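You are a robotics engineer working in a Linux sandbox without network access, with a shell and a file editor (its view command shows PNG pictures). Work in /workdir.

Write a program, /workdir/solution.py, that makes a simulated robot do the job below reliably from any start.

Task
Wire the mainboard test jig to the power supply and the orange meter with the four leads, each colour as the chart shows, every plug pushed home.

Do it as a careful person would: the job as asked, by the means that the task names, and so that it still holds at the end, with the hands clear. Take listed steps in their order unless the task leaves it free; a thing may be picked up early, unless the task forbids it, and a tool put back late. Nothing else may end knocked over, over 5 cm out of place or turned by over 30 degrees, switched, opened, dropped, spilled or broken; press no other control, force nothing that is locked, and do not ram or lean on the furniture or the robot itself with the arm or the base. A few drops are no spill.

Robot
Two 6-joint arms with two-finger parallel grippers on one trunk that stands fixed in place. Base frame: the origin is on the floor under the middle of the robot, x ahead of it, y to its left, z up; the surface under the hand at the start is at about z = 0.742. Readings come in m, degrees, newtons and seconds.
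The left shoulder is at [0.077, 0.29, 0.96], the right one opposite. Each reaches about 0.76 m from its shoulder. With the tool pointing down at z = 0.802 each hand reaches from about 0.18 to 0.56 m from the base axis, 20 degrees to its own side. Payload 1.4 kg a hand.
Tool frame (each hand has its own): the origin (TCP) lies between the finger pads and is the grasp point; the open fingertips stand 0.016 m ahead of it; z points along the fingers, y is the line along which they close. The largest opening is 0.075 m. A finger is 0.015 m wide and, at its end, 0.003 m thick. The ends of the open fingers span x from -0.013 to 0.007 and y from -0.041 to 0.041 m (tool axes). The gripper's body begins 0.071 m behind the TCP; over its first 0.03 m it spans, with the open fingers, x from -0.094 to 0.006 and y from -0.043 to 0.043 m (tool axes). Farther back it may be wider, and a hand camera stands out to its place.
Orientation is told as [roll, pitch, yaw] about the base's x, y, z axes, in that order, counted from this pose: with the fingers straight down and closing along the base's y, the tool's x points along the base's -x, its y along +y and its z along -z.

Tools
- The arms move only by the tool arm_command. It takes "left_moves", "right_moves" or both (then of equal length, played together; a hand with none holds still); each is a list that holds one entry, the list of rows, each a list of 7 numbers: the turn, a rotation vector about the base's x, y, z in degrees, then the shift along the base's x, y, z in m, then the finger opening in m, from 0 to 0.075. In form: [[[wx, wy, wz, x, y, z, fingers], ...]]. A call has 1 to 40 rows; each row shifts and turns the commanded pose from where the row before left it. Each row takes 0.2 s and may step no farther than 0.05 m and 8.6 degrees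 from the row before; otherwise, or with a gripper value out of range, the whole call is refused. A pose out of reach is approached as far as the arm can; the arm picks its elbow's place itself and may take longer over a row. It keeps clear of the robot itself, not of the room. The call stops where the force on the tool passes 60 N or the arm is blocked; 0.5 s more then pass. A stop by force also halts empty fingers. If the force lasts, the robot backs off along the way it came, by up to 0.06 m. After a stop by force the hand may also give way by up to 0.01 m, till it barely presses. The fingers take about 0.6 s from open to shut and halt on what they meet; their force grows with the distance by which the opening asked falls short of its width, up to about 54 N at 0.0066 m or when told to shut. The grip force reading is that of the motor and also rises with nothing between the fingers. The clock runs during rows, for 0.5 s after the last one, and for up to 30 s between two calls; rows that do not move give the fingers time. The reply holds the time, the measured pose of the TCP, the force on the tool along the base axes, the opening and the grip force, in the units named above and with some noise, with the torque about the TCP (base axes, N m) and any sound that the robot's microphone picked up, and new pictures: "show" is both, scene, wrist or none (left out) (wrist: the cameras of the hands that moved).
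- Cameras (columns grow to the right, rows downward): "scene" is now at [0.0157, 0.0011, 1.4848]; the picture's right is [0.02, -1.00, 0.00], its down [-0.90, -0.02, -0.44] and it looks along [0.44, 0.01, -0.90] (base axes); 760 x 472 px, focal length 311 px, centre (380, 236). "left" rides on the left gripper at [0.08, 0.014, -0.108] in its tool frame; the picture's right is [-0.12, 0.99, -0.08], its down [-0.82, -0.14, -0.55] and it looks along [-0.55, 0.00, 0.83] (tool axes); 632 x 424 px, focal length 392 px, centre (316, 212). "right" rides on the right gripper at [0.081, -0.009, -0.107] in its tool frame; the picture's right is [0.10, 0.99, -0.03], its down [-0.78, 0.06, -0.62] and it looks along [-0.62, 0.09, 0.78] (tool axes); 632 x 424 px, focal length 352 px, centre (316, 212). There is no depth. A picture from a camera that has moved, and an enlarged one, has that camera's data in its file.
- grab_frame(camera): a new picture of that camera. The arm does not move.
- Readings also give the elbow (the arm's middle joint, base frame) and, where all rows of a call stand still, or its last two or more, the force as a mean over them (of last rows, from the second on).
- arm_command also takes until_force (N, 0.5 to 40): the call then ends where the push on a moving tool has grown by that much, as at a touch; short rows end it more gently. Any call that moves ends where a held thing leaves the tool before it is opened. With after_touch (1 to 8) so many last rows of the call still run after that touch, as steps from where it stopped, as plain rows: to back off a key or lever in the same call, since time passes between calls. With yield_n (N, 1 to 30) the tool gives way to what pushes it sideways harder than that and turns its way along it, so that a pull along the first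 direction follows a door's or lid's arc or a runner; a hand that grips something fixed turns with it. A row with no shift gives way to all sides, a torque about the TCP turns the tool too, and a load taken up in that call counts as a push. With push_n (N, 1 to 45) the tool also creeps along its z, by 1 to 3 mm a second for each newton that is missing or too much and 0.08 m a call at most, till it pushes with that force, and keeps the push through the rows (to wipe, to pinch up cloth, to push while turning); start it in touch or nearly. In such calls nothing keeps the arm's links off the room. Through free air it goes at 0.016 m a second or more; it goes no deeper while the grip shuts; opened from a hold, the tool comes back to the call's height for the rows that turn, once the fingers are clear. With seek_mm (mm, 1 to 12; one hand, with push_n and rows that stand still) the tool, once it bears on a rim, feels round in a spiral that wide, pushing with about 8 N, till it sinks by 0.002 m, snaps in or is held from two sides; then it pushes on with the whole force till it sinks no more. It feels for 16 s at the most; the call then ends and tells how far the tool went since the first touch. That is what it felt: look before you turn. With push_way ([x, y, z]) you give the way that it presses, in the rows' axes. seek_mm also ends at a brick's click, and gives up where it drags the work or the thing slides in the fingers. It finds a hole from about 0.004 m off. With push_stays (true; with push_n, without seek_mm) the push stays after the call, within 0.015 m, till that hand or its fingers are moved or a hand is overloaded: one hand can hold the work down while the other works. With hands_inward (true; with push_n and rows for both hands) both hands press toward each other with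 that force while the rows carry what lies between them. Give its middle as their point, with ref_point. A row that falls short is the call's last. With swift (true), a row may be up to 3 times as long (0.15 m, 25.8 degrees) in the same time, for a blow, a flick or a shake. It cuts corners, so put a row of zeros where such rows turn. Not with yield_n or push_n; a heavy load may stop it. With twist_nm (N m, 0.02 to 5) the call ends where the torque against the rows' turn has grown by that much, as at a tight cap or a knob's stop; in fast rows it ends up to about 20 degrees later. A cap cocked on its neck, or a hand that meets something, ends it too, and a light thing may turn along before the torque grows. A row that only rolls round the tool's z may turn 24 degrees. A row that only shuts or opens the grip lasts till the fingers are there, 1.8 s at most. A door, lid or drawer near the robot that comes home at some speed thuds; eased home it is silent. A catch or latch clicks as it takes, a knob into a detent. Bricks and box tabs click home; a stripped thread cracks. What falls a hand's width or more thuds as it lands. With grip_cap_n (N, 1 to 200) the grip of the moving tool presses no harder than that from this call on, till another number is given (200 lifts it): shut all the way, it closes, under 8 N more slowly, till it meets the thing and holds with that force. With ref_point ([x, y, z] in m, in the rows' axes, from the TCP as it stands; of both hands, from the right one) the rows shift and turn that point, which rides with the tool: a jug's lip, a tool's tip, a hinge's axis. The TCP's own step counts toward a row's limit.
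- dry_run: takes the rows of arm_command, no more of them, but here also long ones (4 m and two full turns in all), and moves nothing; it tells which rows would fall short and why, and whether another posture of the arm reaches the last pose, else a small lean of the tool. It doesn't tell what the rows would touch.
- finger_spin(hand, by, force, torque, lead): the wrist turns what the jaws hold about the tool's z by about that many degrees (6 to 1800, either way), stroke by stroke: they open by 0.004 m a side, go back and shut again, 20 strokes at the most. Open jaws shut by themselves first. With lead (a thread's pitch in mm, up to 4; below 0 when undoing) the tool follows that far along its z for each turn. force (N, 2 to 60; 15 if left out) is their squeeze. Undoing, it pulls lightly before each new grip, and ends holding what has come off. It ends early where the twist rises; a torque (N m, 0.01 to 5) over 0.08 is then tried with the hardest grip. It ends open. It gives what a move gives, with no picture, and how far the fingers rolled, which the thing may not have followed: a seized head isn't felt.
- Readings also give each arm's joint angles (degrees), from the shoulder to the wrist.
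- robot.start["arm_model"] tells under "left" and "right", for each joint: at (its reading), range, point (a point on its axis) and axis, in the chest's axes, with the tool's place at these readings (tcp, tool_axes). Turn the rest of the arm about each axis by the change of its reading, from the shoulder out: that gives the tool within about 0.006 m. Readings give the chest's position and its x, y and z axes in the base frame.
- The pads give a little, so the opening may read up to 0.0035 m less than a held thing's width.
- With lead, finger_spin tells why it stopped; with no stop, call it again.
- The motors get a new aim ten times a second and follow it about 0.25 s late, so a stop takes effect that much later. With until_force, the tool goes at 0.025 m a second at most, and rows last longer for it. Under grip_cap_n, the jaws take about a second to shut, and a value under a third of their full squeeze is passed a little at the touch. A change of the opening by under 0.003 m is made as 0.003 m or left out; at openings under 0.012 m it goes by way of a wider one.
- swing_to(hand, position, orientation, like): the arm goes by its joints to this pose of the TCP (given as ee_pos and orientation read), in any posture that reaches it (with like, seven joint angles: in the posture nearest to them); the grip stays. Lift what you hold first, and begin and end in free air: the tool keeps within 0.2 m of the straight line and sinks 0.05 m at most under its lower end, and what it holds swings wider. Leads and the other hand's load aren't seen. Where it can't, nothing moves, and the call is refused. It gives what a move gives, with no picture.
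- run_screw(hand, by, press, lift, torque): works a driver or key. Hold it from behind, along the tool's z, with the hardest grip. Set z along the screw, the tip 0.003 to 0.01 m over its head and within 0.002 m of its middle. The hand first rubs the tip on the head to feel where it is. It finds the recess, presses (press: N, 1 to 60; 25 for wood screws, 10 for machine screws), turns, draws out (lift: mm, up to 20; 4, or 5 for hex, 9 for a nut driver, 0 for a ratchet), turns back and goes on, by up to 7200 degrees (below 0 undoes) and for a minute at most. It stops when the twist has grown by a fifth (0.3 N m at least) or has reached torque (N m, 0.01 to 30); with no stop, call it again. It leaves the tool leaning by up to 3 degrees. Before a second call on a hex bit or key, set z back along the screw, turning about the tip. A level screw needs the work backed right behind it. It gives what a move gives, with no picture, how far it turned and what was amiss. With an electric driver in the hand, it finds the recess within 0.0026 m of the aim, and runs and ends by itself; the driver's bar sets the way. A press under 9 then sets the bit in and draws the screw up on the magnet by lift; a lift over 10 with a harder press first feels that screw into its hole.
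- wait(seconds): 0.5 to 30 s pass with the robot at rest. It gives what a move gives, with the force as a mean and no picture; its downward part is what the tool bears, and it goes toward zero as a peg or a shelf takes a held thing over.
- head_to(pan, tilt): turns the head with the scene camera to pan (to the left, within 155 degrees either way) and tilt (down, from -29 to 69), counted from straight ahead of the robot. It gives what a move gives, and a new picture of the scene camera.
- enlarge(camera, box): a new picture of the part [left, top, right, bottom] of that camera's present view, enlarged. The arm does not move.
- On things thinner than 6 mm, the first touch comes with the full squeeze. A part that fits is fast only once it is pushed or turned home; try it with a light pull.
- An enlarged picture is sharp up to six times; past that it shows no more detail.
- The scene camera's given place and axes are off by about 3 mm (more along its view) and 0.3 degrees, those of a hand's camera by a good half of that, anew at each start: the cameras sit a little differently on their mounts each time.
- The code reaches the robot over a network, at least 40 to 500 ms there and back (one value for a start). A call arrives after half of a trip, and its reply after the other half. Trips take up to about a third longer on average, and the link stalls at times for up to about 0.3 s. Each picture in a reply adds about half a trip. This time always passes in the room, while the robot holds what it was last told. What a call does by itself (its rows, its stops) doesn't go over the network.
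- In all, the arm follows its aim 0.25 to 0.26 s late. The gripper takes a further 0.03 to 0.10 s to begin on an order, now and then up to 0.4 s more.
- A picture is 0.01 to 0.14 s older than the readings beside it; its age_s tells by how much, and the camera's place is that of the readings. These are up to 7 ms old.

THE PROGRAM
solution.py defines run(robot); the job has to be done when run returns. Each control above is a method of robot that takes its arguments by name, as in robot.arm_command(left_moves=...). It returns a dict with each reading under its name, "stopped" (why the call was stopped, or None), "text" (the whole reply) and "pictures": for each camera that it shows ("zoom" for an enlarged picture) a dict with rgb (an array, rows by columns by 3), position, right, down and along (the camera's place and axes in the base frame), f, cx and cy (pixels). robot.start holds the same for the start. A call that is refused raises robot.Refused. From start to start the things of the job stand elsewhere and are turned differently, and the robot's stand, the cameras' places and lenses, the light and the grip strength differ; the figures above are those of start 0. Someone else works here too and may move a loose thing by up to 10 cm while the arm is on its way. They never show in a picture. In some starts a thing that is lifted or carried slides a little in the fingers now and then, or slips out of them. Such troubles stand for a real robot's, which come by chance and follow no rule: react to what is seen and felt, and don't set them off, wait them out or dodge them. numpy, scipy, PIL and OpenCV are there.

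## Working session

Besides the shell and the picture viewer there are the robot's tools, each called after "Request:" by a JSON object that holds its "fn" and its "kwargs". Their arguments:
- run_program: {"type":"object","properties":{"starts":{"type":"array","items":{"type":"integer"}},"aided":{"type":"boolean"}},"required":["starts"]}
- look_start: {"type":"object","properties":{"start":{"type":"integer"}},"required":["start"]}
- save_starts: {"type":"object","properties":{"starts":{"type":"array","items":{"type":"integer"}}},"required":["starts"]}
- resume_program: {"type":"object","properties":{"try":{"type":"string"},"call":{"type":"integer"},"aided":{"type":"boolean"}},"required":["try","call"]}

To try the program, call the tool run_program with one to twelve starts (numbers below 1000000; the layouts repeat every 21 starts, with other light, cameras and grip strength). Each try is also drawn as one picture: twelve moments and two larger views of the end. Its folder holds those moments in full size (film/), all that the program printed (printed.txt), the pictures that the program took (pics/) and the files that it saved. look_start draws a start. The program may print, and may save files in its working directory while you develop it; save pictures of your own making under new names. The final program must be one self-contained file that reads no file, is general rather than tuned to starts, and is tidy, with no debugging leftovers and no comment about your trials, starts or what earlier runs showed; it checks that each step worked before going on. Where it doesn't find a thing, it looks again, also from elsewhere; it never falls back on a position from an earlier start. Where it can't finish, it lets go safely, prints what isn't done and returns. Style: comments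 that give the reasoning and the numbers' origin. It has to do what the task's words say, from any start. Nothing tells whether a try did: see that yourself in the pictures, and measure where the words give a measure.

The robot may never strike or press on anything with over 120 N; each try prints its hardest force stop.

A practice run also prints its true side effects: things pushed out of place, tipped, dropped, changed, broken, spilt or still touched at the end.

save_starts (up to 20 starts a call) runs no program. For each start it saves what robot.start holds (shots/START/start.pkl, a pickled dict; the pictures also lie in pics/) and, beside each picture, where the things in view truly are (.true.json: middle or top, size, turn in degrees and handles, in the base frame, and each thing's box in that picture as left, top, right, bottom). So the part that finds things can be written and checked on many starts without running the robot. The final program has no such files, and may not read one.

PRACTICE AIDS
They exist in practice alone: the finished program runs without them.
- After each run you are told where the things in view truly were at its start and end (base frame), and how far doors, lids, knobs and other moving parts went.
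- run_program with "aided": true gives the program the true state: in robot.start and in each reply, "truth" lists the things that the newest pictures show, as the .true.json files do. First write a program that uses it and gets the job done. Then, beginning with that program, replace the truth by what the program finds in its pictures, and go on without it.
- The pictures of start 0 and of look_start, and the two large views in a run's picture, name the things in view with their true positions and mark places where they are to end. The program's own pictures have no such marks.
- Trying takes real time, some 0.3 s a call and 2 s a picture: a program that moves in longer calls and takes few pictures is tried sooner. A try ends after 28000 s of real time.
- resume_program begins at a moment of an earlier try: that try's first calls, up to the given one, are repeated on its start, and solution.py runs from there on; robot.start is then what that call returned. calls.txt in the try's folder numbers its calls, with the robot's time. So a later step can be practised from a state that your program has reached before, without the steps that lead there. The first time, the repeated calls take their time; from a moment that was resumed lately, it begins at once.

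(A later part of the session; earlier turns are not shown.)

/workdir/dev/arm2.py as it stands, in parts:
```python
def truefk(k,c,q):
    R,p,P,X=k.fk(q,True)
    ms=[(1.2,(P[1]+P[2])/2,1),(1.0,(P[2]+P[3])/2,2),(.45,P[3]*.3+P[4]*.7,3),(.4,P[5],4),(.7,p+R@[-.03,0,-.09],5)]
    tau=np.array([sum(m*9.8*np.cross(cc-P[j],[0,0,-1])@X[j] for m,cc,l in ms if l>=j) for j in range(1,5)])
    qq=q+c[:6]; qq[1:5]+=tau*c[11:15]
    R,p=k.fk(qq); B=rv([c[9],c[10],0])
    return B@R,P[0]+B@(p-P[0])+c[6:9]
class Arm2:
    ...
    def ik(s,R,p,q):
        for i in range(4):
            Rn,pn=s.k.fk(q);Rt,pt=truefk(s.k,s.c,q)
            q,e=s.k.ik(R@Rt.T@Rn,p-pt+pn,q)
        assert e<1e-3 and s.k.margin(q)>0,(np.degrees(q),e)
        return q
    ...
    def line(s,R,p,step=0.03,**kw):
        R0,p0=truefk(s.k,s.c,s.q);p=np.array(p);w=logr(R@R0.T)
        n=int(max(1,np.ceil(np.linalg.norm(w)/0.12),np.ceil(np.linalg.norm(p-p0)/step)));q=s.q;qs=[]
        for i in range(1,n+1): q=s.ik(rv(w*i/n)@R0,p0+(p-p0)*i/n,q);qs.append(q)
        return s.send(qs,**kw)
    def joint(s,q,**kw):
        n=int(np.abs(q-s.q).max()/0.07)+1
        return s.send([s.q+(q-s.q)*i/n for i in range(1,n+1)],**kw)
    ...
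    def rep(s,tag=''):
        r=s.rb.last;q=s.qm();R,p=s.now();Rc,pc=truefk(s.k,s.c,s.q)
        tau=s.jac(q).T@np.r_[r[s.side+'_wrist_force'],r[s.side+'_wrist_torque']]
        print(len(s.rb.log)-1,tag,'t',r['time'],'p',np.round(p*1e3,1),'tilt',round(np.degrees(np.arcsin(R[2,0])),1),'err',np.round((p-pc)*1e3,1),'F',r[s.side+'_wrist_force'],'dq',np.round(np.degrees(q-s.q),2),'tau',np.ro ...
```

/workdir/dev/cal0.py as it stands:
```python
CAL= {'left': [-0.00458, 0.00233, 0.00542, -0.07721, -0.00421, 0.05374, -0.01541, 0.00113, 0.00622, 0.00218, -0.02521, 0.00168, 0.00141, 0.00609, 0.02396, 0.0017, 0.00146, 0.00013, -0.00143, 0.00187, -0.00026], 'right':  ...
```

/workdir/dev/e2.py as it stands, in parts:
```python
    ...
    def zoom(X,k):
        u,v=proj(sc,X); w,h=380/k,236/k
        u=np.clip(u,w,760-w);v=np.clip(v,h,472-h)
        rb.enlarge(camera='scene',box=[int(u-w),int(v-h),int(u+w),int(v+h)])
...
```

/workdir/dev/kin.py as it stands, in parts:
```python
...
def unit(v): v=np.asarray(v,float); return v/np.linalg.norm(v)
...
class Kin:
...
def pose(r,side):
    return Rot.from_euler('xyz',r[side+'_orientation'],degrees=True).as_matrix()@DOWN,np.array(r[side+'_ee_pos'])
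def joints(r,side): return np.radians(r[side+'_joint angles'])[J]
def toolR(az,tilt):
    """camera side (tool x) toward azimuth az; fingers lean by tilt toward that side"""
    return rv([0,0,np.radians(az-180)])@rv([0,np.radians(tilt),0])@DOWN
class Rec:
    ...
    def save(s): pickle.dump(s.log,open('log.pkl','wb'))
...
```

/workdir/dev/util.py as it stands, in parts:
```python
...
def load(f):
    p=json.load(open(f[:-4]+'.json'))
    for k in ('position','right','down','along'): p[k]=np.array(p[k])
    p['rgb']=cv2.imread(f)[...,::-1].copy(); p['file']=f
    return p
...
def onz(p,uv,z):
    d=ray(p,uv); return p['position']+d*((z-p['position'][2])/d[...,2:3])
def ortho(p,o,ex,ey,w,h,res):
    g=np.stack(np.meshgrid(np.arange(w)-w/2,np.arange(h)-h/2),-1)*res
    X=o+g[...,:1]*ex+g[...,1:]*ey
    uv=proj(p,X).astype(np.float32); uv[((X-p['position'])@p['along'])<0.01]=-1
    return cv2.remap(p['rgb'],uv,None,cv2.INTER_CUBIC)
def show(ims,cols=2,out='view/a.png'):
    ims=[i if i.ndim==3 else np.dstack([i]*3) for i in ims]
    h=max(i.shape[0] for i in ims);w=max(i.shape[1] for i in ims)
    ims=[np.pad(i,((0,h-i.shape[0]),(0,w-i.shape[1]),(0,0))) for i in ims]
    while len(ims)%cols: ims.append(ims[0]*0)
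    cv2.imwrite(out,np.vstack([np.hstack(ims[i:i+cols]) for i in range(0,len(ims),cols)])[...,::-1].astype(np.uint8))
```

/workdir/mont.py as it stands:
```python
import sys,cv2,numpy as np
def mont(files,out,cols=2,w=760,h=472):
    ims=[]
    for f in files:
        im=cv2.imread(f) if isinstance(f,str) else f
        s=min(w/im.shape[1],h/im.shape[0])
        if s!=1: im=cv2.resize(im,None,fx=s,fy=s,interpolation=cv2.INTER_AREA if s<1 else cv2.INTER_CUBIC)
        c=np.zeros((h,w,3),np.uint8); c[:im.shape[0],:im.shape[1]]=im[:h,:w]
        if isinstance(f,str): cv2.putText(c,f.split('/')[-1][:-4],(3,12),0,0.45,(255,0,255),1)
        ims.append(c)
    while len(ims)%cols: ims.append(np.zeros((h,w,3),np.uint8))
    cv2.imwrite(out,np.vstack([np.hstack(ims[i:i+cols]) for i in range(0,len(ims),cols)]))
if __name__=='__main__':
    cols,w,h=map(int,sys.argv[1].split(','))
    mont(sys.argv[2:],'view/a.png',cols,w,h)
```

```bash
cd /workdir && R=$(ls -d runs/* | tail -1); cut -c1-250 $R/printed.txt; python3 mont.py 3,632,424 $(ls $R/pics/*.png | tail -n +4)
```

```text
3  t 7.3 p [ 268.5 -388.8  771.6] tilt -0.1 err [-1.5  1.2  1.6] F [-0.5, -0.1, 1.4] dq [ 0.24 -0.72  0.56 -0.01  0.17  0.27] tau [-0.09 -0.17  0.07  0.21  0.1   0.03] g 0.0 41.1
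4  t 8.6 p [ 268.5 -390.1  767.9] tilt 0.0 err [-1.5 -0.1  1.9] F [-0.1, -1.0, 1.2] dq [-0.01 -0.63  0.33  0.22  0.21  0.12] tau [-0.28 -0.29 -0.23  0.    0.19  0.02] g 0.0 41.9
5  t 9.8 p [ 268.3 -390.2  763.8] tilt -0.1 err [-1.7 -0.2  0.8] F [-0.1, 0.2, 0.8] dq [-0.08 -0.5   0.51 -0.17  0.18  0.05] tau [-0.01 -0.13 -0.01  0.08 -0.01  0.05] g 0.0 41.3
6  t 11.1 p [ 268.2 -389.7  761.4] tilt -0.1 err [-1.8  0.3  1.4] F [0.7, 0.5, 0.7] dq [ 0.03 -0.67  0.58 -0.07  0.18  0.05] tau [ 0.16 -0.25 -0.3  -0.09 -0.08  0.03] g 0.0 42.1
7  t 12.3 p [ 267.9 -390.   760.3] tilt 0.1 err [-2.1 -0.   3.3] F [-0.7, 0.2, 11.5] dq [-0.01 -0.93  0.36  0.6   0.24  0.01] tau [-0.01 -2.36 -0.95  0.6   0.15  0.01] g 0.0 41.9
8  t 13.5 p [ 267.4 -389.8  759.7] tilt 0.8 err [-2.6  0.2  5.7] F [1.1, 0.3, 24.6] dq [ 0.   -0.95 -0.34  2.04  0.26  0.03] tau [ 0.21 -5.58 -3.1   0.74  0.12 -0.01] g 0.0 41.6
9  t 14.8 p [ 265.1 -388.7  758.5] tilt 1.4 err [-4.9  1.3  7.5] F [2.1, -1.2, 29.8] dq [ 0.14 -1.22 -0.35  2.93  0.34  0.08] tau [-0.02 -6.9  -4.16  0.71  0.34 -0.07] g 0.0 41.7
10  t 16.0 p [ 263.4 -388.1  756.4] tilt 2.0 err [-6.6  1.9  8.4] F [2.1, 0.3, 33.8] dq [ 0.24 -1.25 -0.47  3.66  0.51  0.19] tau [ 0.28 -7.69 -4.29  0.99  0.16  0.01] g 0.0 41.9
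11  t 17.2 p [ 262.9 -388.3  755.9] tilt 2.2 err [-7.1  1.7 10.9] F [1.3, 0.8, 46.2] dq [ 0.24 -1.7  -0.6   4.39  0.66  0.3 ] tau [  0.3  -10.13  -5.06   1.8    0.24   0.06] g 0.0 42.2
12  t 18.5 p [ 262.6 -388.3  755.6] tilt 2.5 err [-7.4  1.7 13.6] F [2.2, 2.8, 54.5] dq [ 0.28 -2.08 -0.88  5.34  0.75  0.34] tau [  0.84 -12.02  -5.98   2.1    0.02   0.1 ] g 0.0 41.1
   !! ['stops so far: 1, the hardest at 65 N', 'stopped in row 2 (right hand): the force on the tool passed its limit at 65 N (the readings are from after the stop); the commanded pose is now the measured one']
13  t 19.5 p [ 266.4 -390.4  759.7] tilt 2.0 err [0. 0. 0.] F [1.1, 0.1, 21.2] dq [0. 0. 0. 0. 0. 0.] tau [ 0.11 -4.89 -2.73  0.62  0.11  0.03] g 0.0003 1.6
   !! ['stops so far: 1, the hardest at 65 N']
   !! ['stops so far: 1, the hardest at 65 N']
15  t 24.5 p [ 296.  -496.6  814.2] tilt 47.8 err [-4.   3.4 -5.8] F [2.1, 0.9, -1.3] dq [ 0.6   1.16  0.35 -0.06  0.1   1.44] tau [ 0.58  0.07 -0.53 -0.21 -0.38 -0.07] g 0.0 0.0
   !! ['stops so far: 2, the hardest at 65 N', 'stopped in row 4 (right hand): the force on the tool passed its limit at 60 N (the readings are from after the stop); the commanded pose is now the measured one']
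16  t 25.8 p [ 295.5 -497.7  779.5] tilt 48.0 err [0. 0. 0.] F [0.2, -0.6, 0.4] dq [0. 0. 0. 0. 0. 0.] tau [-0.13 -0.14 -0.14 -0.04  0.14 -0.01] g 0.0 0.0
   !! ['stops so far: 2, the hardest at 65 N']
17  t 27.1 p [ 297.2 -498.9  779.3] tilt 48.2 err [-2.8  1.1  2.3] F [-6.1, 8.9, 20.1] dq [ 0.26 -0.56  0.08  1.74  0.48  0.04] tau [ 1.57 -3.56  1.26  0.5  -0.07  0.07] g 0.0 0.0
   !! ['stops so far: 2, the hardest at 65 N']
18  t 28.3 p [ 297.4 -499.1  779. ] tilt 48.6 err [-2.6  0.9  5. ] F [-11.5, 14.0, 36.3] dq [ 0.34 -1.    0.07  2.28  0.91 -0.11] tau [ 2.15 -6.31  2.43  1.02  0.14  0.12] g 0.0 0.0
   !! ['stops so far: 2, the hardest at 65 N']
19  t 29.6 p [ 296.3 -498.3  777.5] tilt 49.0 err [-3.7  1.7  6.5] F [-12.3, 15.5, 41.8] dq [ 0.66 -1.09  0.02  3.17  1.58  0.07] tau [ 2.53 -7.41  2.51  1.05  0.49  0.05] g 0.0 0.1
   !! ['stops so far: 3, the hardest at 65 N', 'stopped in row 3 (right hand): the force on the tool passed its limit at 62 N (the readings are from after the stop); the commanded pose is now the measured one']
20  t 30.7 p [ 298.2 -498.1  782.6] tilt 50.1 err [0. 0. 0.] F [-4.9, 9.4, 27.0] dq [0. 0. 0. 0. 0. 0.] tau [ 1.84 -5.4   0.3   0.19  0.33  0.07] g 0.0 0.1
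   !! ['stops so far: 4, the hardest at 74 N', 'stopped in row 3 (right hand): the force on the tool passed its limit at 74 N (the readings are from after the stop); the commanded pose is now the measured one']
21  t 31.8 p [ 298.4 -498.1  783.1] tilt 50.4 err [0. 0. 0.] F [-4.5, 10.4, 26.9] dq [0. 0. 0. 0. 0. 0.] tau [ 2.23 -5.42  0.22  0.15  0.13  0.03] g 0.0 0.1
   !! ['stops so far: 5, the hardest at 74 N', 'stopped in row 2 (right hand): the force on the tool passed its limit at 73 N (the readings are from after the stop); the commanded pose is now the measured one']
22  t 32.8 p [ 299.1 -497.1  784.9] tilt 51.3 err [0. 0. 0.] F [-3.9, 9.1, 25.0] dq [0. 0. 0. 0. 0. 0.] tau [ 1.98 -5.06  0.11  0.16  0.31 -0.04] g 0.0 0.0
   !! ['stops so far: 6, the hardest at 86 N', 'stopped in row 2 (right hand): the force on the tool passed its limit at 86 N (the readings are from after the stop); the commanded pose is now the measured one']
23  t 34.0 p [ 299.5 -496.8  786.5] tilt 52.2 err [0. 0. 0.] F [-4.4, 10.8, 25.6] dq [0. 0. 0. 0. 0. 0.] tau [ 2.36 -5.15  0.29  0.14 -0.01  0.05] g 0.0 0.1
   !! ['stops so far: 7, the hardest at 100 N', 'stopped in row 3 (right hand): the force on the tool passed its limit at 100 N (the readings are from after the stop); the commanded pose is now the measured one']
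24  t 35.4 p [ 298.3 -498.   788. ] tilt 52.9 err [0. 0. 0.] F [-2.9, 4.0, 14.2] dq [0. 0. 0. 0. 0. 0.] tau [ 0.81 -2.82  0.22  0.09  0.08  0.  ] g 0.0 0.0
   !! ['stops so far: 7, the hardest at 100 N']
   !! ['stops so far: 7, the hardest at 100 N']
26  t 41.4 p [ 457.4 -438.4  837.2] tilt -70.9 err [-2.5  1.6 -2.8] F [0.1, 0.1, 2.2] dq [-0.02  1.27  1.14 -3.3  -0.2   0.09] tau [ 0.07 -0.89 -0.64 -0.46 -0.04 -0.05] g 0.0 0.1
   !! ['stops so far: 7, the hardest at 100 N']
27  t 42.6 p [ 456.8 -438.   810.7] tilt -70.8 err [-3.2  2.  -4.3] F [-0.4, -0.1, 2.6] dq [ 0.02  1.79  1.05 -3.6  -0.16  0.07] tau [-0.09 -0.93 -0.46 -0.43  0.01 -0.  ] g 0.0 0.1
   !! ['stops so far: 7, the hardest at 100 N']
28  t 43.9 p [ 457.9 -438.5  808.3] tilt -70.9 err [-2.1  1.5 -3.7] F [-1.4, 0.3, 2.6] dq [ 0.05  1.79  0.79 -3.45 -0.04  0.11] tau [-0.06 -0.79 -0.08 -0.32 -0.01 -0.01] g 0.0 0.1
   !! ['stops so far: 7, the hardest at 100 N']
29  t 45.3 p [ 457.1 -439.   804.8] tilt -70.8 err [-2.9  1.  -4.2] F [-1.4, -0.4, 2.6] dq [-0.16  1.84  0.82 -3.42 -0.34  0.04] tau [-0.32 -0.82 -0.17 -0.36  0.06 -0.03] g 0.0 0.1
   !! ['stops so far: 7, the hardest at 100 N']
30  t 46.6 p [ 457.1 -438.2  802. ] tilt -70.9 err [-2.9  1.8 -4. ] F [-1.0, 0.5, 2.1] dq [ 0.05  1.88  0.91 -3.66 -0.04  0.11] tau [ 0.07 -0.62 -0.05 -0.26 -0.06  0.  ] g 0.0 0.1
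   !! ['stops so far: 7, the hardest at 100 N']
31  t 47.8 p [ 457.5 -437.9  800.6] tilt -71.0 err [-2.5  2.1 -2.4] F [-8.4, 2.2, 21.3] dq [ 0.03  1.52  0.94 -3.41 -0.24  0.04] tau [-0.11 -3.4   1.87  0.42 -0.13 -0.  ] g 0.0 0.0
   !! ['stops so far: 7, the hardest at 100 N']
32  t 49.0 p [ 457.1 -437.4  798.7] tilt -70.8 err [-2.9  2.6 -1.3] F [-16.8, 4.5, 44.9] dq [ 0.17  1.08  1.08 -3.01 -0.01  0.05] tau [-0.4  -7.13  3.83  0.9  -0.03  0.03] g 0.0 0.1
   !! ['stops so far: 7, the hardest at 100 N']
33  t 50.3 p [ 455.6 -437.8  795.4] tilt -70.5 err [-4.4  2.2 -1.6] F [-19.4, 6.4, 54.3] dq [ 0.03  0.73  1.22 -2.4  -0.04  0.04] tau [-0.12 -8.87  4.35  0.8  -0.13  0.17] g 0.0 0.2
   !! ['stops so far: 8, the hardest at 100 N', 'stopped in row 2 (right hand): the force on the tool passed its limit at 79 N (the readings are from after the stop); the commanded pose is now the measured one']
34  t 51.2 p [ 456.6 -438.1  800.2] tilt -71.0 err [0. 0. 0.] F [-10.0, 3.6, 31.6] dq [0. 0. 0. 0. 0. 0.] tau [-0.01 -5.68  1.69  0.03 -0.08  0.19] g 0.0 0.0
   !! ['stops so far: 9, the hardest at 100 N', 'stopped in row 2 (right hand): the force on the tool passed its limit at 79 N (the readings are from after the stop); the commanded pose is now the measured one']
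35  t 52.1 p [ 456.6 -438.6  800.4] tilt -71.1 err [0. 0. 0.] F [-9.0, 4.5, 31.6] dq [0. 0. 0. 0. 0. 0.] tau [ 0.47 -5.74  1.51  0.   -0.24  0.22] g 0.0 0.1
   !! ['stops so far: 10, the hardest at 100 N', 'stopped in row 2 (right hand): the force on the tool passed its limit at 86 N (the readings are from after the stop); the commanded pose is now the measured one']
36  t 53.1 p [ 456.5 -439.4  800.8] tilt -71.0 err [0. 0. 0.] F [-6.4, 3.1, 13.0] dq [0. 0. 0. 0. 0. 0.] tau [ 0.27 -1.84  1.76  0.41 -0.15  0.17] g 0.0 0.0
   !! ['stops so far: 10, the hardest at 100 N']
37  t 54.8 p [ 438.1 -399.5  896. ] tilt -39.9 err [-1.9  0.5 -4. ] F [0.3, -0.4, -1.7] dq [-0.03  0.04  0.94 -0.93 -0.11 -0.24] tau [-0.06  0.5   0.34  0.    0.05 -0.09] g 0.0 0.1
   !! ['stops so far: 10, the hardest at 100 N']
38  t 57.0 p [ 333.2 -199.4  848.1] tilt 0.1 err [ 3.2  0.6 -1.9] F [-3.6, 0.0, -0.1] dq [ 0.09  0.95 -0.84 -0.01  0.13 -0.58] tau [ 0.35  0.42  1.26  0.82 -0.13  0.01] g 0.0121 0.0
   !! ['stops so far: 10, the hardest at 100 N']
39  t 61.5 p [356.5  69.1 970. ] tilt -44.6 err [-3.5 -0.9 -0. ] F [-2.5, 1.4, -1.7] dq [ 0.63 -0.98  1.13 -0.99  0.95  1.43] tau [0.11 0.59 1.25 0.72 0.14 0.13] g 0.075 0.0
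   !! ['stops so far: 10, the hardest at 100 N']
41  t 63.5 p [358.   70.9 990.5] tilt -59.4 err [-2.   0.9  0.5] F [2.0, -0.4, 0.8] dq [ 0.17 -0.4   0.02  0.58  0.65  0.46] tau [-0.37 -0.23 -0.73 -0.43  0.1  -0.08] g 0.075 0.1
   !! ['stops so far: 10, the hardest at 100 N']
43  t 67.2 p [ 358.6 -218.9  845.8] tilt 0.4 err [-1.4  1.1 -4.2] F [1.7, 0.9, 0.1] dq [ 0.43  0.55  0.39 -0.69  0.34  0.73] tau [ 0.08 -0.21 -0.67 -0.41 -0.05 -0.02] g 0.0121 0.0
   !! ['stops so far: 10, the hardest at 100 N']
45  t 69.2 p [ 360.  -219.1  846.7] tilt 0.3 err [-0.   0.9 -3.3] F [-3.3, -0.3, 0.3] dq [ 0.29  0.57  0.13 -0.57  0.3   0.49] tau [ 0.17  0.29  1.1   0.77 -0.17  0.14] g 0.075 0.0
                                                                                                                                                                                                                                                          
```

View /workdir/view/a.png

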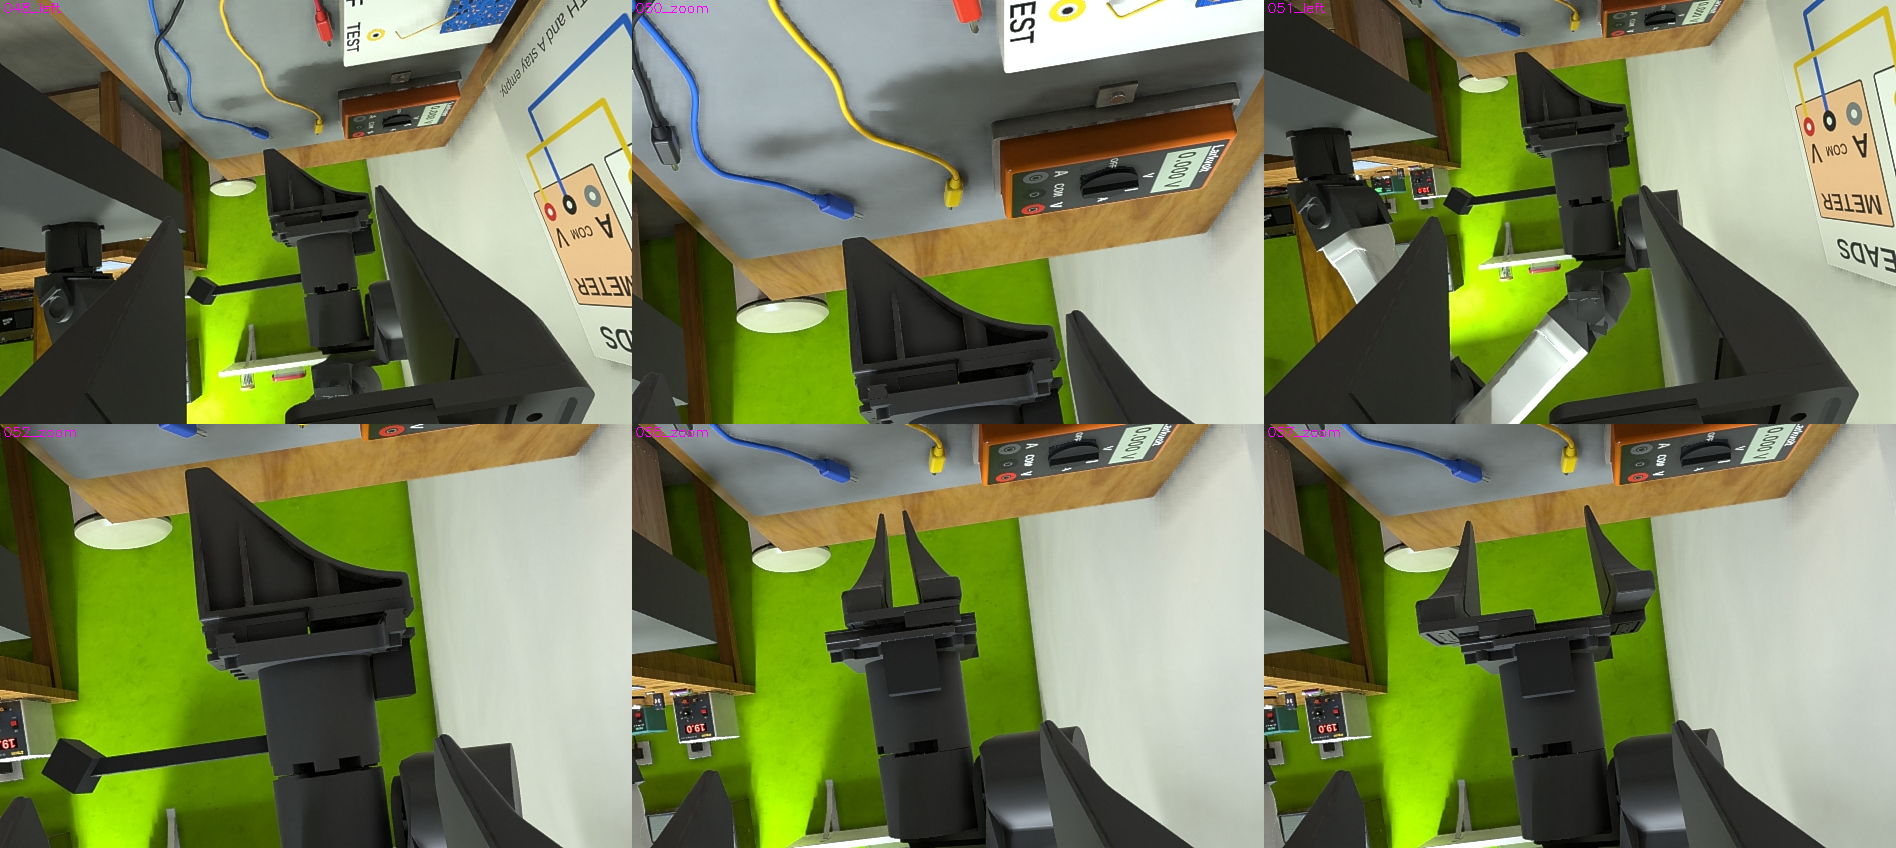

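```bash
cd /workdir && cat > dev/t3.py <<'EOF'
import sys; sys.path.insert(0,'dev')
from util import *
Z=[load(f) for f in sorted(glob.glob('runs/004_start0/pics/*zoom.png'))]
print(onz(Z[4],[[498,412],[552,418],[525,415]],0.7505),onz(Z[4],[[465.5,300.5],[417.5,303.5]],0.7805),onz(Z[1],[661.5,301.5],0.7725))
from kin import *
exec(open('dev/arm2.py').read());exec(open('dev/cal0.py').read())
log=pickle.load(open('runs/005_start0/log.pkl','rb'))
def tp(r,side):
    k=Kin(log[0][2],side);R,t=pose(r,side);return truefk(k,np.array(CAL[side]),k.ik(R,t,joints(r,side))[0])
ims=[]
for i,f,ax in((41,'052',0),(43,'055',1)):
    r=log[i][2];p=load(f'runs/005_start0/pics/{f}_zoom.png');R,t=pose(r,'left');Rt,tt=tp(r,'left')
    for k in('right','down','along'):p[k]=Rt@R.T@p[k]
    p['position']=tt+Rt@R.T@(p['position']-t)+Rt@CAL['left'][15:18]
    Rr,tr=tp(r,'right')
    im=ortho(p,tr+Rr@[-0.02*(ax==0),0,-0.08],Rr[:,ax],Rr[:,2],1000,1000,0.00025)
    im=(255*(im/255.)**0.6).astype(np.uint8)
    for g in range(20,1000,40): im[g,::3]=(255,0,0);im[::3,g]=(255,0,0)
    cv2.circle(im,(500+80*(ax==0),820),4,(255,255,0),-1);ims.append(im)
show(ims)
EOF
python3 dev/t3.py
```

```text
[[ 0.3987 -0.3362  0.7505]
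 [ 0.3951 -0.3644  0.7505]
 [ 0.3969 -0.3503  0.7505]] [[ 0.4504 -0.3188  0.7805]
 [ 0.4485 -0.2927  0.7805]] [ 0.4486 -0.1054  0.7725]
```

View /workdir/view/a.png

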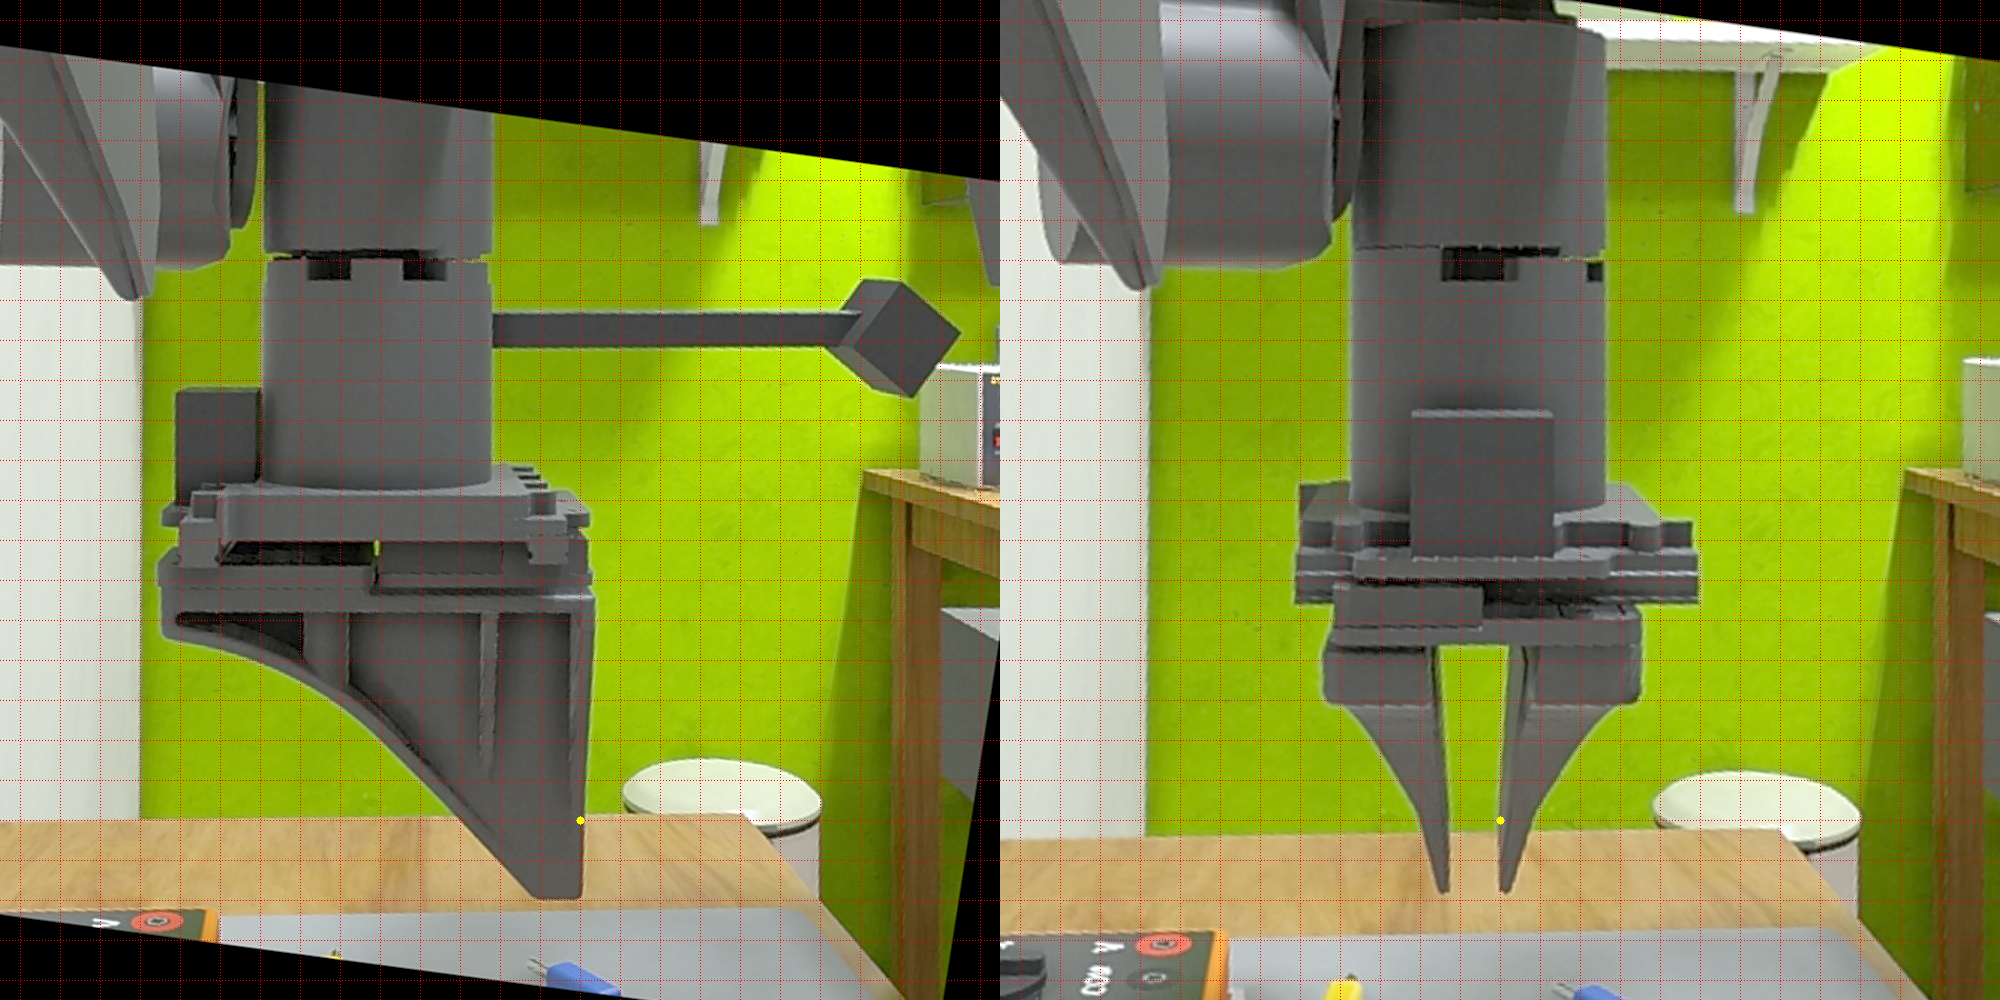

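```bash
cd /workdir && cat > dev/e4.py <<'EOF'
def tr(rb,r,name='yellow banana'):
    print('   TRUTH',[(t['centre'],t.get('yaw'),t.get('tilt')) for t in r.get('truth',[]) if name in t['name']])
def run(robot):
    np.set_printoptions(precision=4,suppress=True,linewidth=250)
    rb=Rec(robot); L=Arm2(rb,'left',CAL['left']); A=Arm2(rb,'right',CAL['right'])
    L.joint(np.radians([-20,-25,125,60,90,0]))
    c=np.array([0.3987,-0.3362,0.7505]);u=unit([-0.0036,-0.0282,0]);az=np.degrees(np.arctan2(u[1],u[0]))
    R=toolR(az,32);p=c-u*0.006;p[2]=0.7447+0.0168+0.001
    A.line(R,p+[0,0,0.06],g=0.03,show='wrist')
    A.line(R,p+[0,0,0.015],g=0.03,hold=1,show='wrist');A.rep()
    A.line(R,p,hold=2,show='wrist');A.rep()
    r=A.line(R,p,g=0,hold=5,show='wrist');A.rep();tr(rb,r)
    r=A.line(R,p+[0,0,0.08],hold=1,show='wrist');A.rep();tr(rb,r)
    rb.enlarge(camera='right',box=[216,70,416,210])
    s=np.array([0.4486,-0.1054,0.7725])
    R=toolR(184,-58);tip=np.array([-0.53,0,0.848])*0.012+np.array([0.848,0,0.53])*0.0365
    p=s-R@tip
    A.joint(A.ik(R,p+[0,0,0.06],A.q),show='both');A.rep()
    L.line(toolR(100,-35),[0.42,0.03,0.86],hold=1,show='wrist')
    r=A.line(R,p+[0,0,0.005],hold=2,show='both');A.rep();tr(rb,r)
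    rb.enlarge(camera='right',box=[216,50,416,190])
    rb.grab_frame(camera='left')
    rb.save()
    print(' '*3000)
EOF
cat dev/kin.py dev/arm2.py dev/cal0.py dev/e4.py > solution.py
cat > last.sh <<'EOF'
R=$(ls -dt runs/* | head -1); echo $R; cut -c1-${W:-250} $R/printed.txt | grep -v '^ *$'; python3 mont.py ${1:-3,632,424} $(ls $R/pics/*.png | tail -n +${2:-4})
EOF
```

```text
(no output)
```

Request:
{"fn": "run_program", "kwargs": {"starts": [0], "aided": true}}

```text
start 0: the program ran to its end; ended at 24 s after 12 calls; force stops 0; side effects: none; picture: runs/006_start0/film.png
truly, at the start (base frame, m): red patch lead middle [0.354, 0.104, 0.746]; red banana plug middle [0.37, 0.329, 0.748], turned -29.0 degrees; red banana plug middle [0.407, -0.123, 0.748], turned 12.0 degrees; yellow patch lead middle [0.354, -0.127, 0.746]; yellow banana plug middle [0.399, 0.093, 0.748], turned -15.0 degrees; yellow banana plug middle [0.399, -0.341, 0.748], turned -5.0 degrees; black patch lead middle [0.28, 0.0, 0.746]; black banana plug middle [0.246, 0.223, 0.748], turned 17.0 degrees; black banana plug middle [0.23, -0.222, 0.748], turned -9.0 degrees; blue patch lead middle [0.266, -0.128, 0.745]; blue banana plug middle [0.234, 0.092, 0.748], turned 33.0 degrees; blue banana plug middle [0.318, -0.337, 0.748], turned 33.0 degrees; small power supply middle [0.447, 0.247, 0.806], turned -87.0 degrees; orange meter middle [0.504, -0.289, 0.76], turned -86.0 degrees
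truly, at the end (base frame, m): red patch lead middle [0.354, 0.104, 0.746]; red banana plug middle [0.37, 0.329, 0.748], turned -29.0 degrees; red banana plug middle [0.407, -0.123, 0.748], turned 12.0 degrees; yellow patch lead middle [0.354, -0.127, 0.746]; yellow banana plug middle [0.399, 0.093, 0.748], turned -15.0 degrees; yellow banana plug middle [0.399, -0.341, 0.748], turned -5.0 degrees; black patch lead middle [0.28, 0.0, 0.746]; black banana plug middle [0.246, 0.223, 0.748], turned 17.0 degrees; black banana plug middle [0.23, -0.222, 0.748], turned -9.0 degrees; blue patch lead middle [0.266, -0.128, 0.745]; blue banana plug middle [0.234, 0.092, 0.748], turned 33.0 degrees; blue banana plug middle [0.318, -0.337, 0.748], turned 33.0 degrees; orange meter middle [0.504, -0.289, 0.76], turned -86.0 degrees; small power supply middle [0.447, 0.247, 0.806], turned -87.0 degrees
```

```bash
cd /workdir && bash last.sh 4,474,318
```

```text
runs/006_start0
3  t 7.8 p [ 397.5 -329.3  781.3] tilt 32.2 err [-1.9  0.9  3.8] F [-1.3, 0.2, 4.8] dq [ 0.25 -0.6   0.21  0.71  0.09  0.61] tau [ 0.04 -1.32 -0.19  0.46  0.31  0.08] g 0.0304 0.0
4  t 9.1 p [ 398.4 -331.8  780. ] tilt 34.8 err [-1.1 -1.6 17.5] F [-4.3, 11.1, 25.3] dq [ 0.7  -1.56 -0.24  3.17  2.55  0.77] tau [ 4.14 -8.43 -3.28  0.94  0.7   0.21] g 0.0298 0.0
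5  t 11.2 p [ 406.8 -332.1  777.1] tilt 34.1 err [ 7.4 -1.9 14.6] F [1.1, 4.4, 20.7] dq [ 0.43 -1.56 -0.01  0.1   2.97  0.6 ] tau [ 1.58 -7.58 -3.95  0.08  0.78  0.13] g 0.0 41.2
   TRUTH [([0.399, 0.093, 0.748], -15.0, 90), ([0.399, -0.341, 0.748], -5.0, 90)]
6  t 12.7 p [ 397.3 -329.5  842.5] tilt 32.3 err [-2.1  0.8 -0. ] F [1.5, 1.5, -1.0] dq [ 0.29 -0.2   0.56 -0.18  0.26  0.59] tau [ 0.53  0.07 -0.47 -0.42 -0.12 -0.02] g 0.0 42.2
   TRUTH [([0.399, 0.093, 0.748], -15.0, 90), ([0.399, -0.341, 0.748], -5.0, 90)]
8  t 17.8 p [ 435.8 -108.9  867. ] tilt -57.5 err [-0.8 -2.6 -2. ] F [-0.4, -0.9, -0.7] dq [-0.19  0.06  0.    0.56 -0.02 -0.55] tau [-0.21  0.38  0.54  0.27  0.07 -0.11] g 0.0 41.7
10  t 23.6 p [ 437.7 -105.5  812.7] tilt -57.8 err [ 1.1  0.8 -1.3] F [0.9, -1.1, 1.7] dq [ 0.09  0.42 -0.61  0.52  0.15 -0.32] tau [-0.54 -0.64 -0.47 -0.23  0.23 -0.1 ] g 0.0 41.5
   TRUTH [([0.399, 0.093, 0.748], -15.0, 90), ([0.399, -0.341, 0.748], -5.0, 90)]
```

View /workdir/view/a.png

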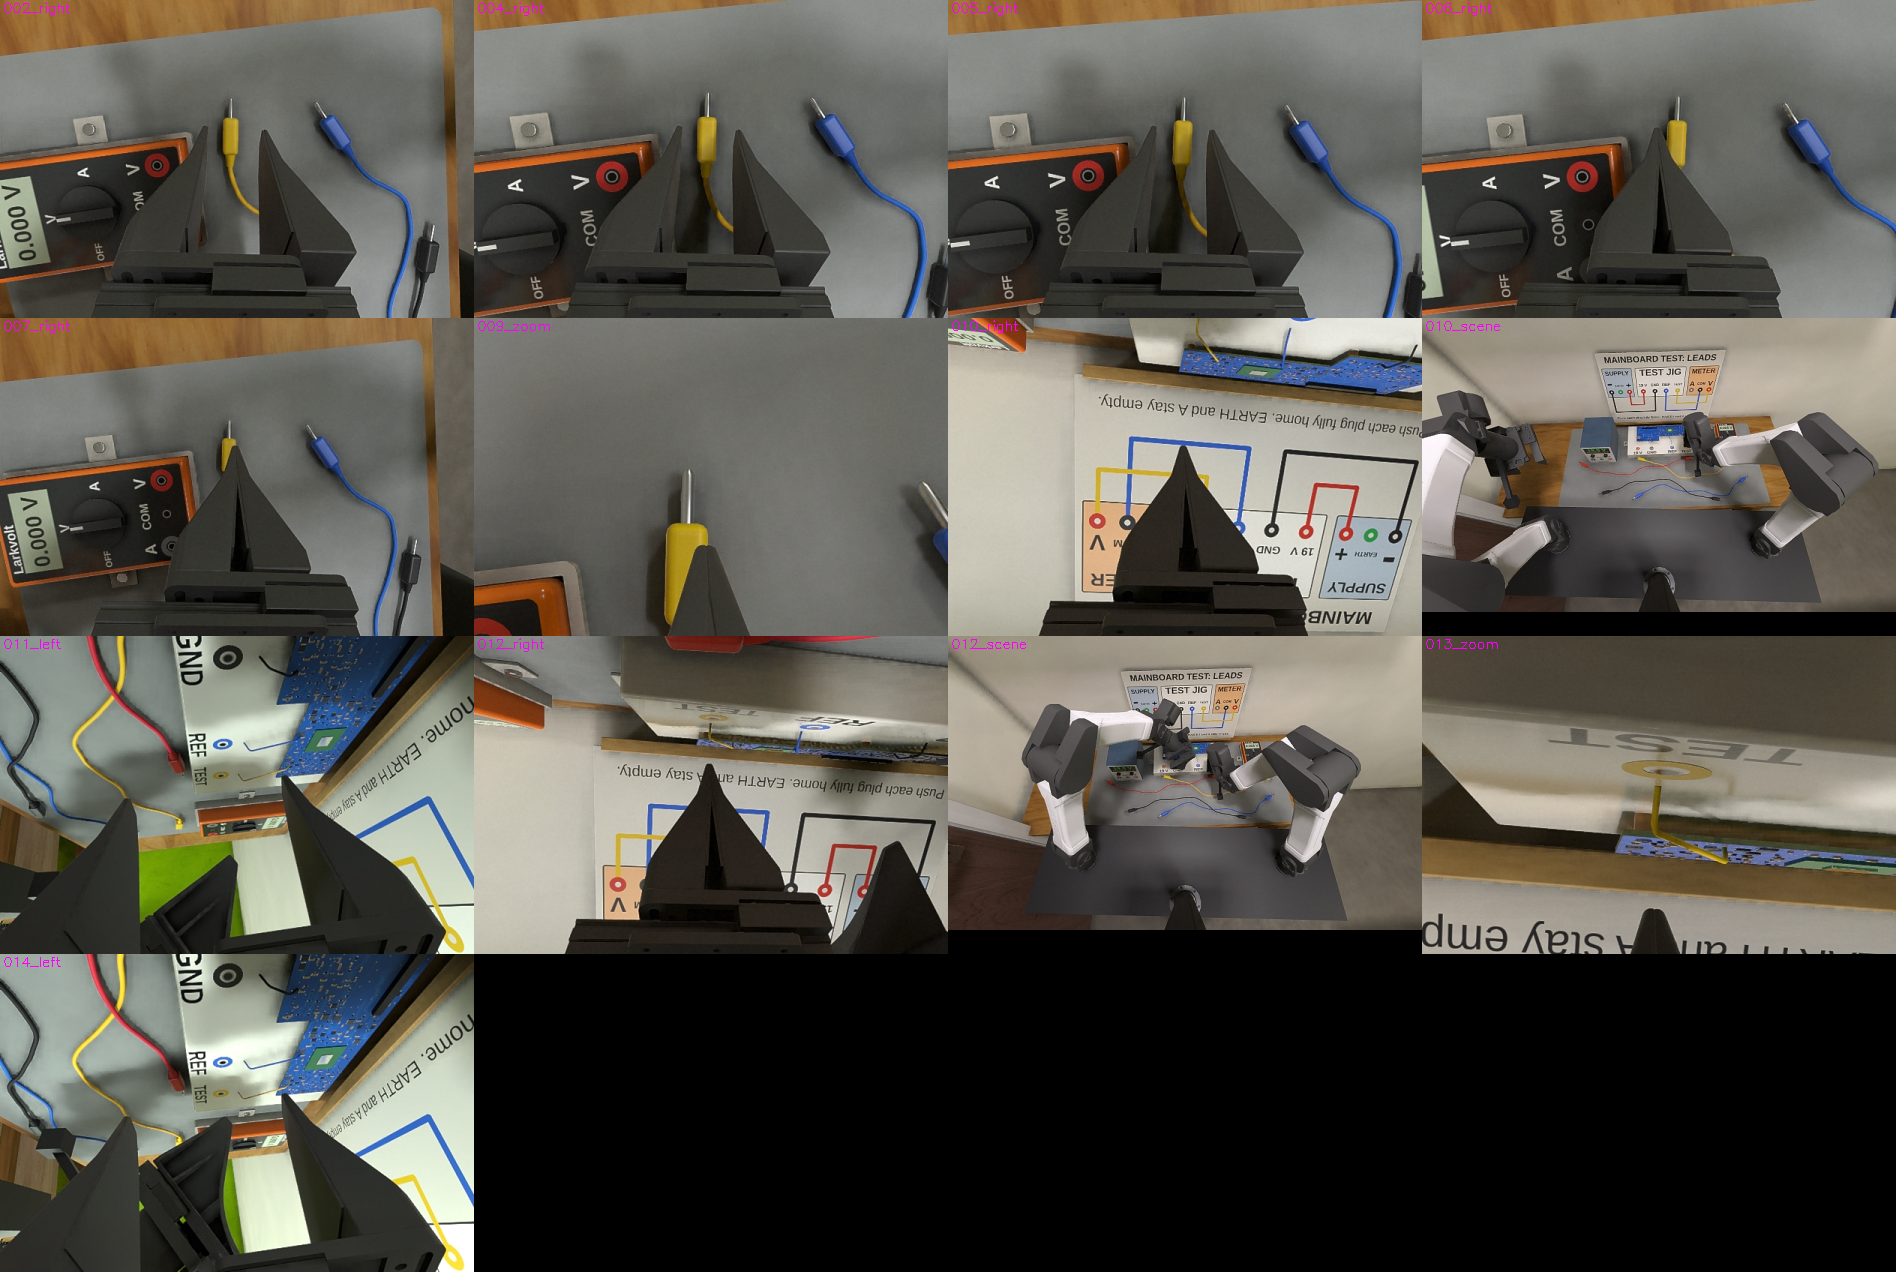

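```bash
cd /workdir && sed -i "s/c=np.array(\[0.3987,-0.3362,0.7505\]);u=unit(\[-0.0036,-0.0282,0\])/c=np.array([0.3123,-0.3333,0.7505]);u=unit([.545,-.839,0])/; s/yellow banana/blue banana/; s/s=np.array(\[0.4486,-0.1054,0.7725\])/s=np.array([0.4450,-0.0468,0.7725])/; s/\[0.42,0.03,0.86\]/[0.42,0.07,0.85]/" dev/e4.py; cat dev/kin.py dev/arm2.py dev/cal0.py dev/e4.py > solution.py
```

```text
(no output)
```

Request:
{"fn": "run_program", "kwargs": {"starts": [0], "aided": true}}

```text
start 0: the program ran to its end; ended at 28 s after 12 calls; force stops 0; side effects: rig blue lead b is still touched; picture: runs/007_start0/film.png
truly, at the start (base frame, m): red patch lead middle [0.354, 0.104, 0.746]; red banana plug middle [0.37, 0.329, 0.748], turned -29.0 degrees; red banana plug middle [0.407, -0.123, 0.748], turned 12.0 degrees; yellow patch lead middle [0.354, -0.127, 0.746]; yellow banana plug middle [0.399, 0.093, 0.748], turned -15.0 degrees; yellow banana plug middle [0.399, -0.341, 0.748], turned -5.0 degrees; black patch lead middle [0.28, 0.0, 0.746]; black banana plug middle [0.246, 0.223, 0.748], turned 17.0 degrees; black banana plug middle [0.23, -0.222, 0.748], turned -9.0 degrees; blue patch lead middle [0.266, -0.128, 0.745]; blue banana plug middle [0.234, 0.092, 0.748], turned 33.0 degrees; blue banana plug middle [0.318, -0.337, 0.748], turned 33.0 degrees; small power supply middle [0.447, 0.247, 0.806], turned -87.0 degrees; orange meter middle [0.504, -0.289, 0.76], turned -86.0 degrees
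truly, at the end (base frame, m): red patch lead middle [0.354, 0.104, 0.746]; red banana plug middle [0.37, 0.329, 0.748], turned -29.0 degrees; red banana plug middle [0.407, -0.123, 0.748], turned 12.0 degrees; yellow patch lead middle [0.354, -0.127, 0.746]; yellow banana plug middle [0.399, 0.093, 0.748], turned -15.0 degrees; black patch lead middle [0.284, -0.002, 0.746]; black banana plug middle [0.246, 0.223, 0.748], turned 17.0 degrees; black banana plug middle [0.229, -0.224, 0.748], turned -21.0 degrees; blue patch lead middle [0.346, 0.003, 0.771]; blue banana plug middle [0.23, 0.124, 0.748], turned -1.0 degrees; blue banana plug middle [0.448, -0.045, 0.795], turned -85.0 degrees; small power supply middle [0.455, 0.24, 0.806], turned -68.0 degrees; orange meter middle [0.504, -0.289, 0.76], turned -86.0 degrees
```

```bash
cd /workdir && bash last.sh 4,474,318
```

```text
runs/007_start0
3  t 9.0 p [ 307.  -325.6  777.9] tilt 31.7 err [-2.   2.6  0.4] F [-0.8, -0.6, 2.0] dq [ 0.73 -0.44  0.21  0.6  -0.21  0.5 ] tau [-0.19 -0.18  0.24  0.17  0.25  0.05] g 0.0304 0.0
4  t 10.3 p [ 307.3 -327.1  763. ] tilt 31.7 err [-1.7  1.2  0.5] F [0.0, -0.2, 1.2] dq [ 0.34 -0.45  0.25  0.41 -0.24  0.34] tau [-0.06 -0.22 -0.07 -0.02  0.11  0.02] g 0.0304 0.0
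5  t 12.4 p [ 306.6 -327.9  763.2] tilt 31.7 err [-2.4  0.4  0.7] F [-0.1, 1.6, 1.8] dq [ 0.22 -0.55  0.33  0.54 -0.22  0.37] tau [ 0.4  -0.44 -0.35 -0.13 -0.06 -0.04] g 0.0109 54.2
   TRUTH [([0.234, 0.092, 0.748], 33.0, 90), ([0.316, -0.338, 0.748], 33.0, 90)]
6  t 13.9 p [ 306.7 -326.7  842.3] tilt 31.7 err [-2.4  1.5 -0.2] F [-0.4, -0.2, -2.8] dq [ 0.5  -0.41  0.26  0.45 -0.21  0.46] tau [-0.06  0.63  0.72  0.18 -0.31  0.01] g 0.0109 54.4
   TRUTH [([0.235, 0.094, 0.748], 23.0, 90), ([0.316, -0.338, 0.828], 33.0, 90)]
8  t 21.2 p [432.6 -48.3 868.4] tilt -57.5 err [-0.5 -0.7 -0.6] F [-1.7, -2.5, 1.5] dq [-0.01  0.04 -0.33  0.84 -0.06 -0.5 ] tau [-0.46 -0.29  0.58  0.36  0.31 -0.19] g 0.0109 53.7
10  t 27.0 p [433.9 -46.5 812.4] tilt -57.8 err [ 0.8  1.1 -1.6] F [0.8, -0.6, 2.1] dq [ 0.1   0.52 -0.59  0.31  0.1  -0.4 ] tau [-0.41 -0.9  -0.66 -0.32  0.22 -0.05] g 0.0109 54.1
   TRUTH [([0.23, 0.124, 0.748], -1.0, 90), ([0.448, -0.045, 0.795], -85.0, 1)]
```

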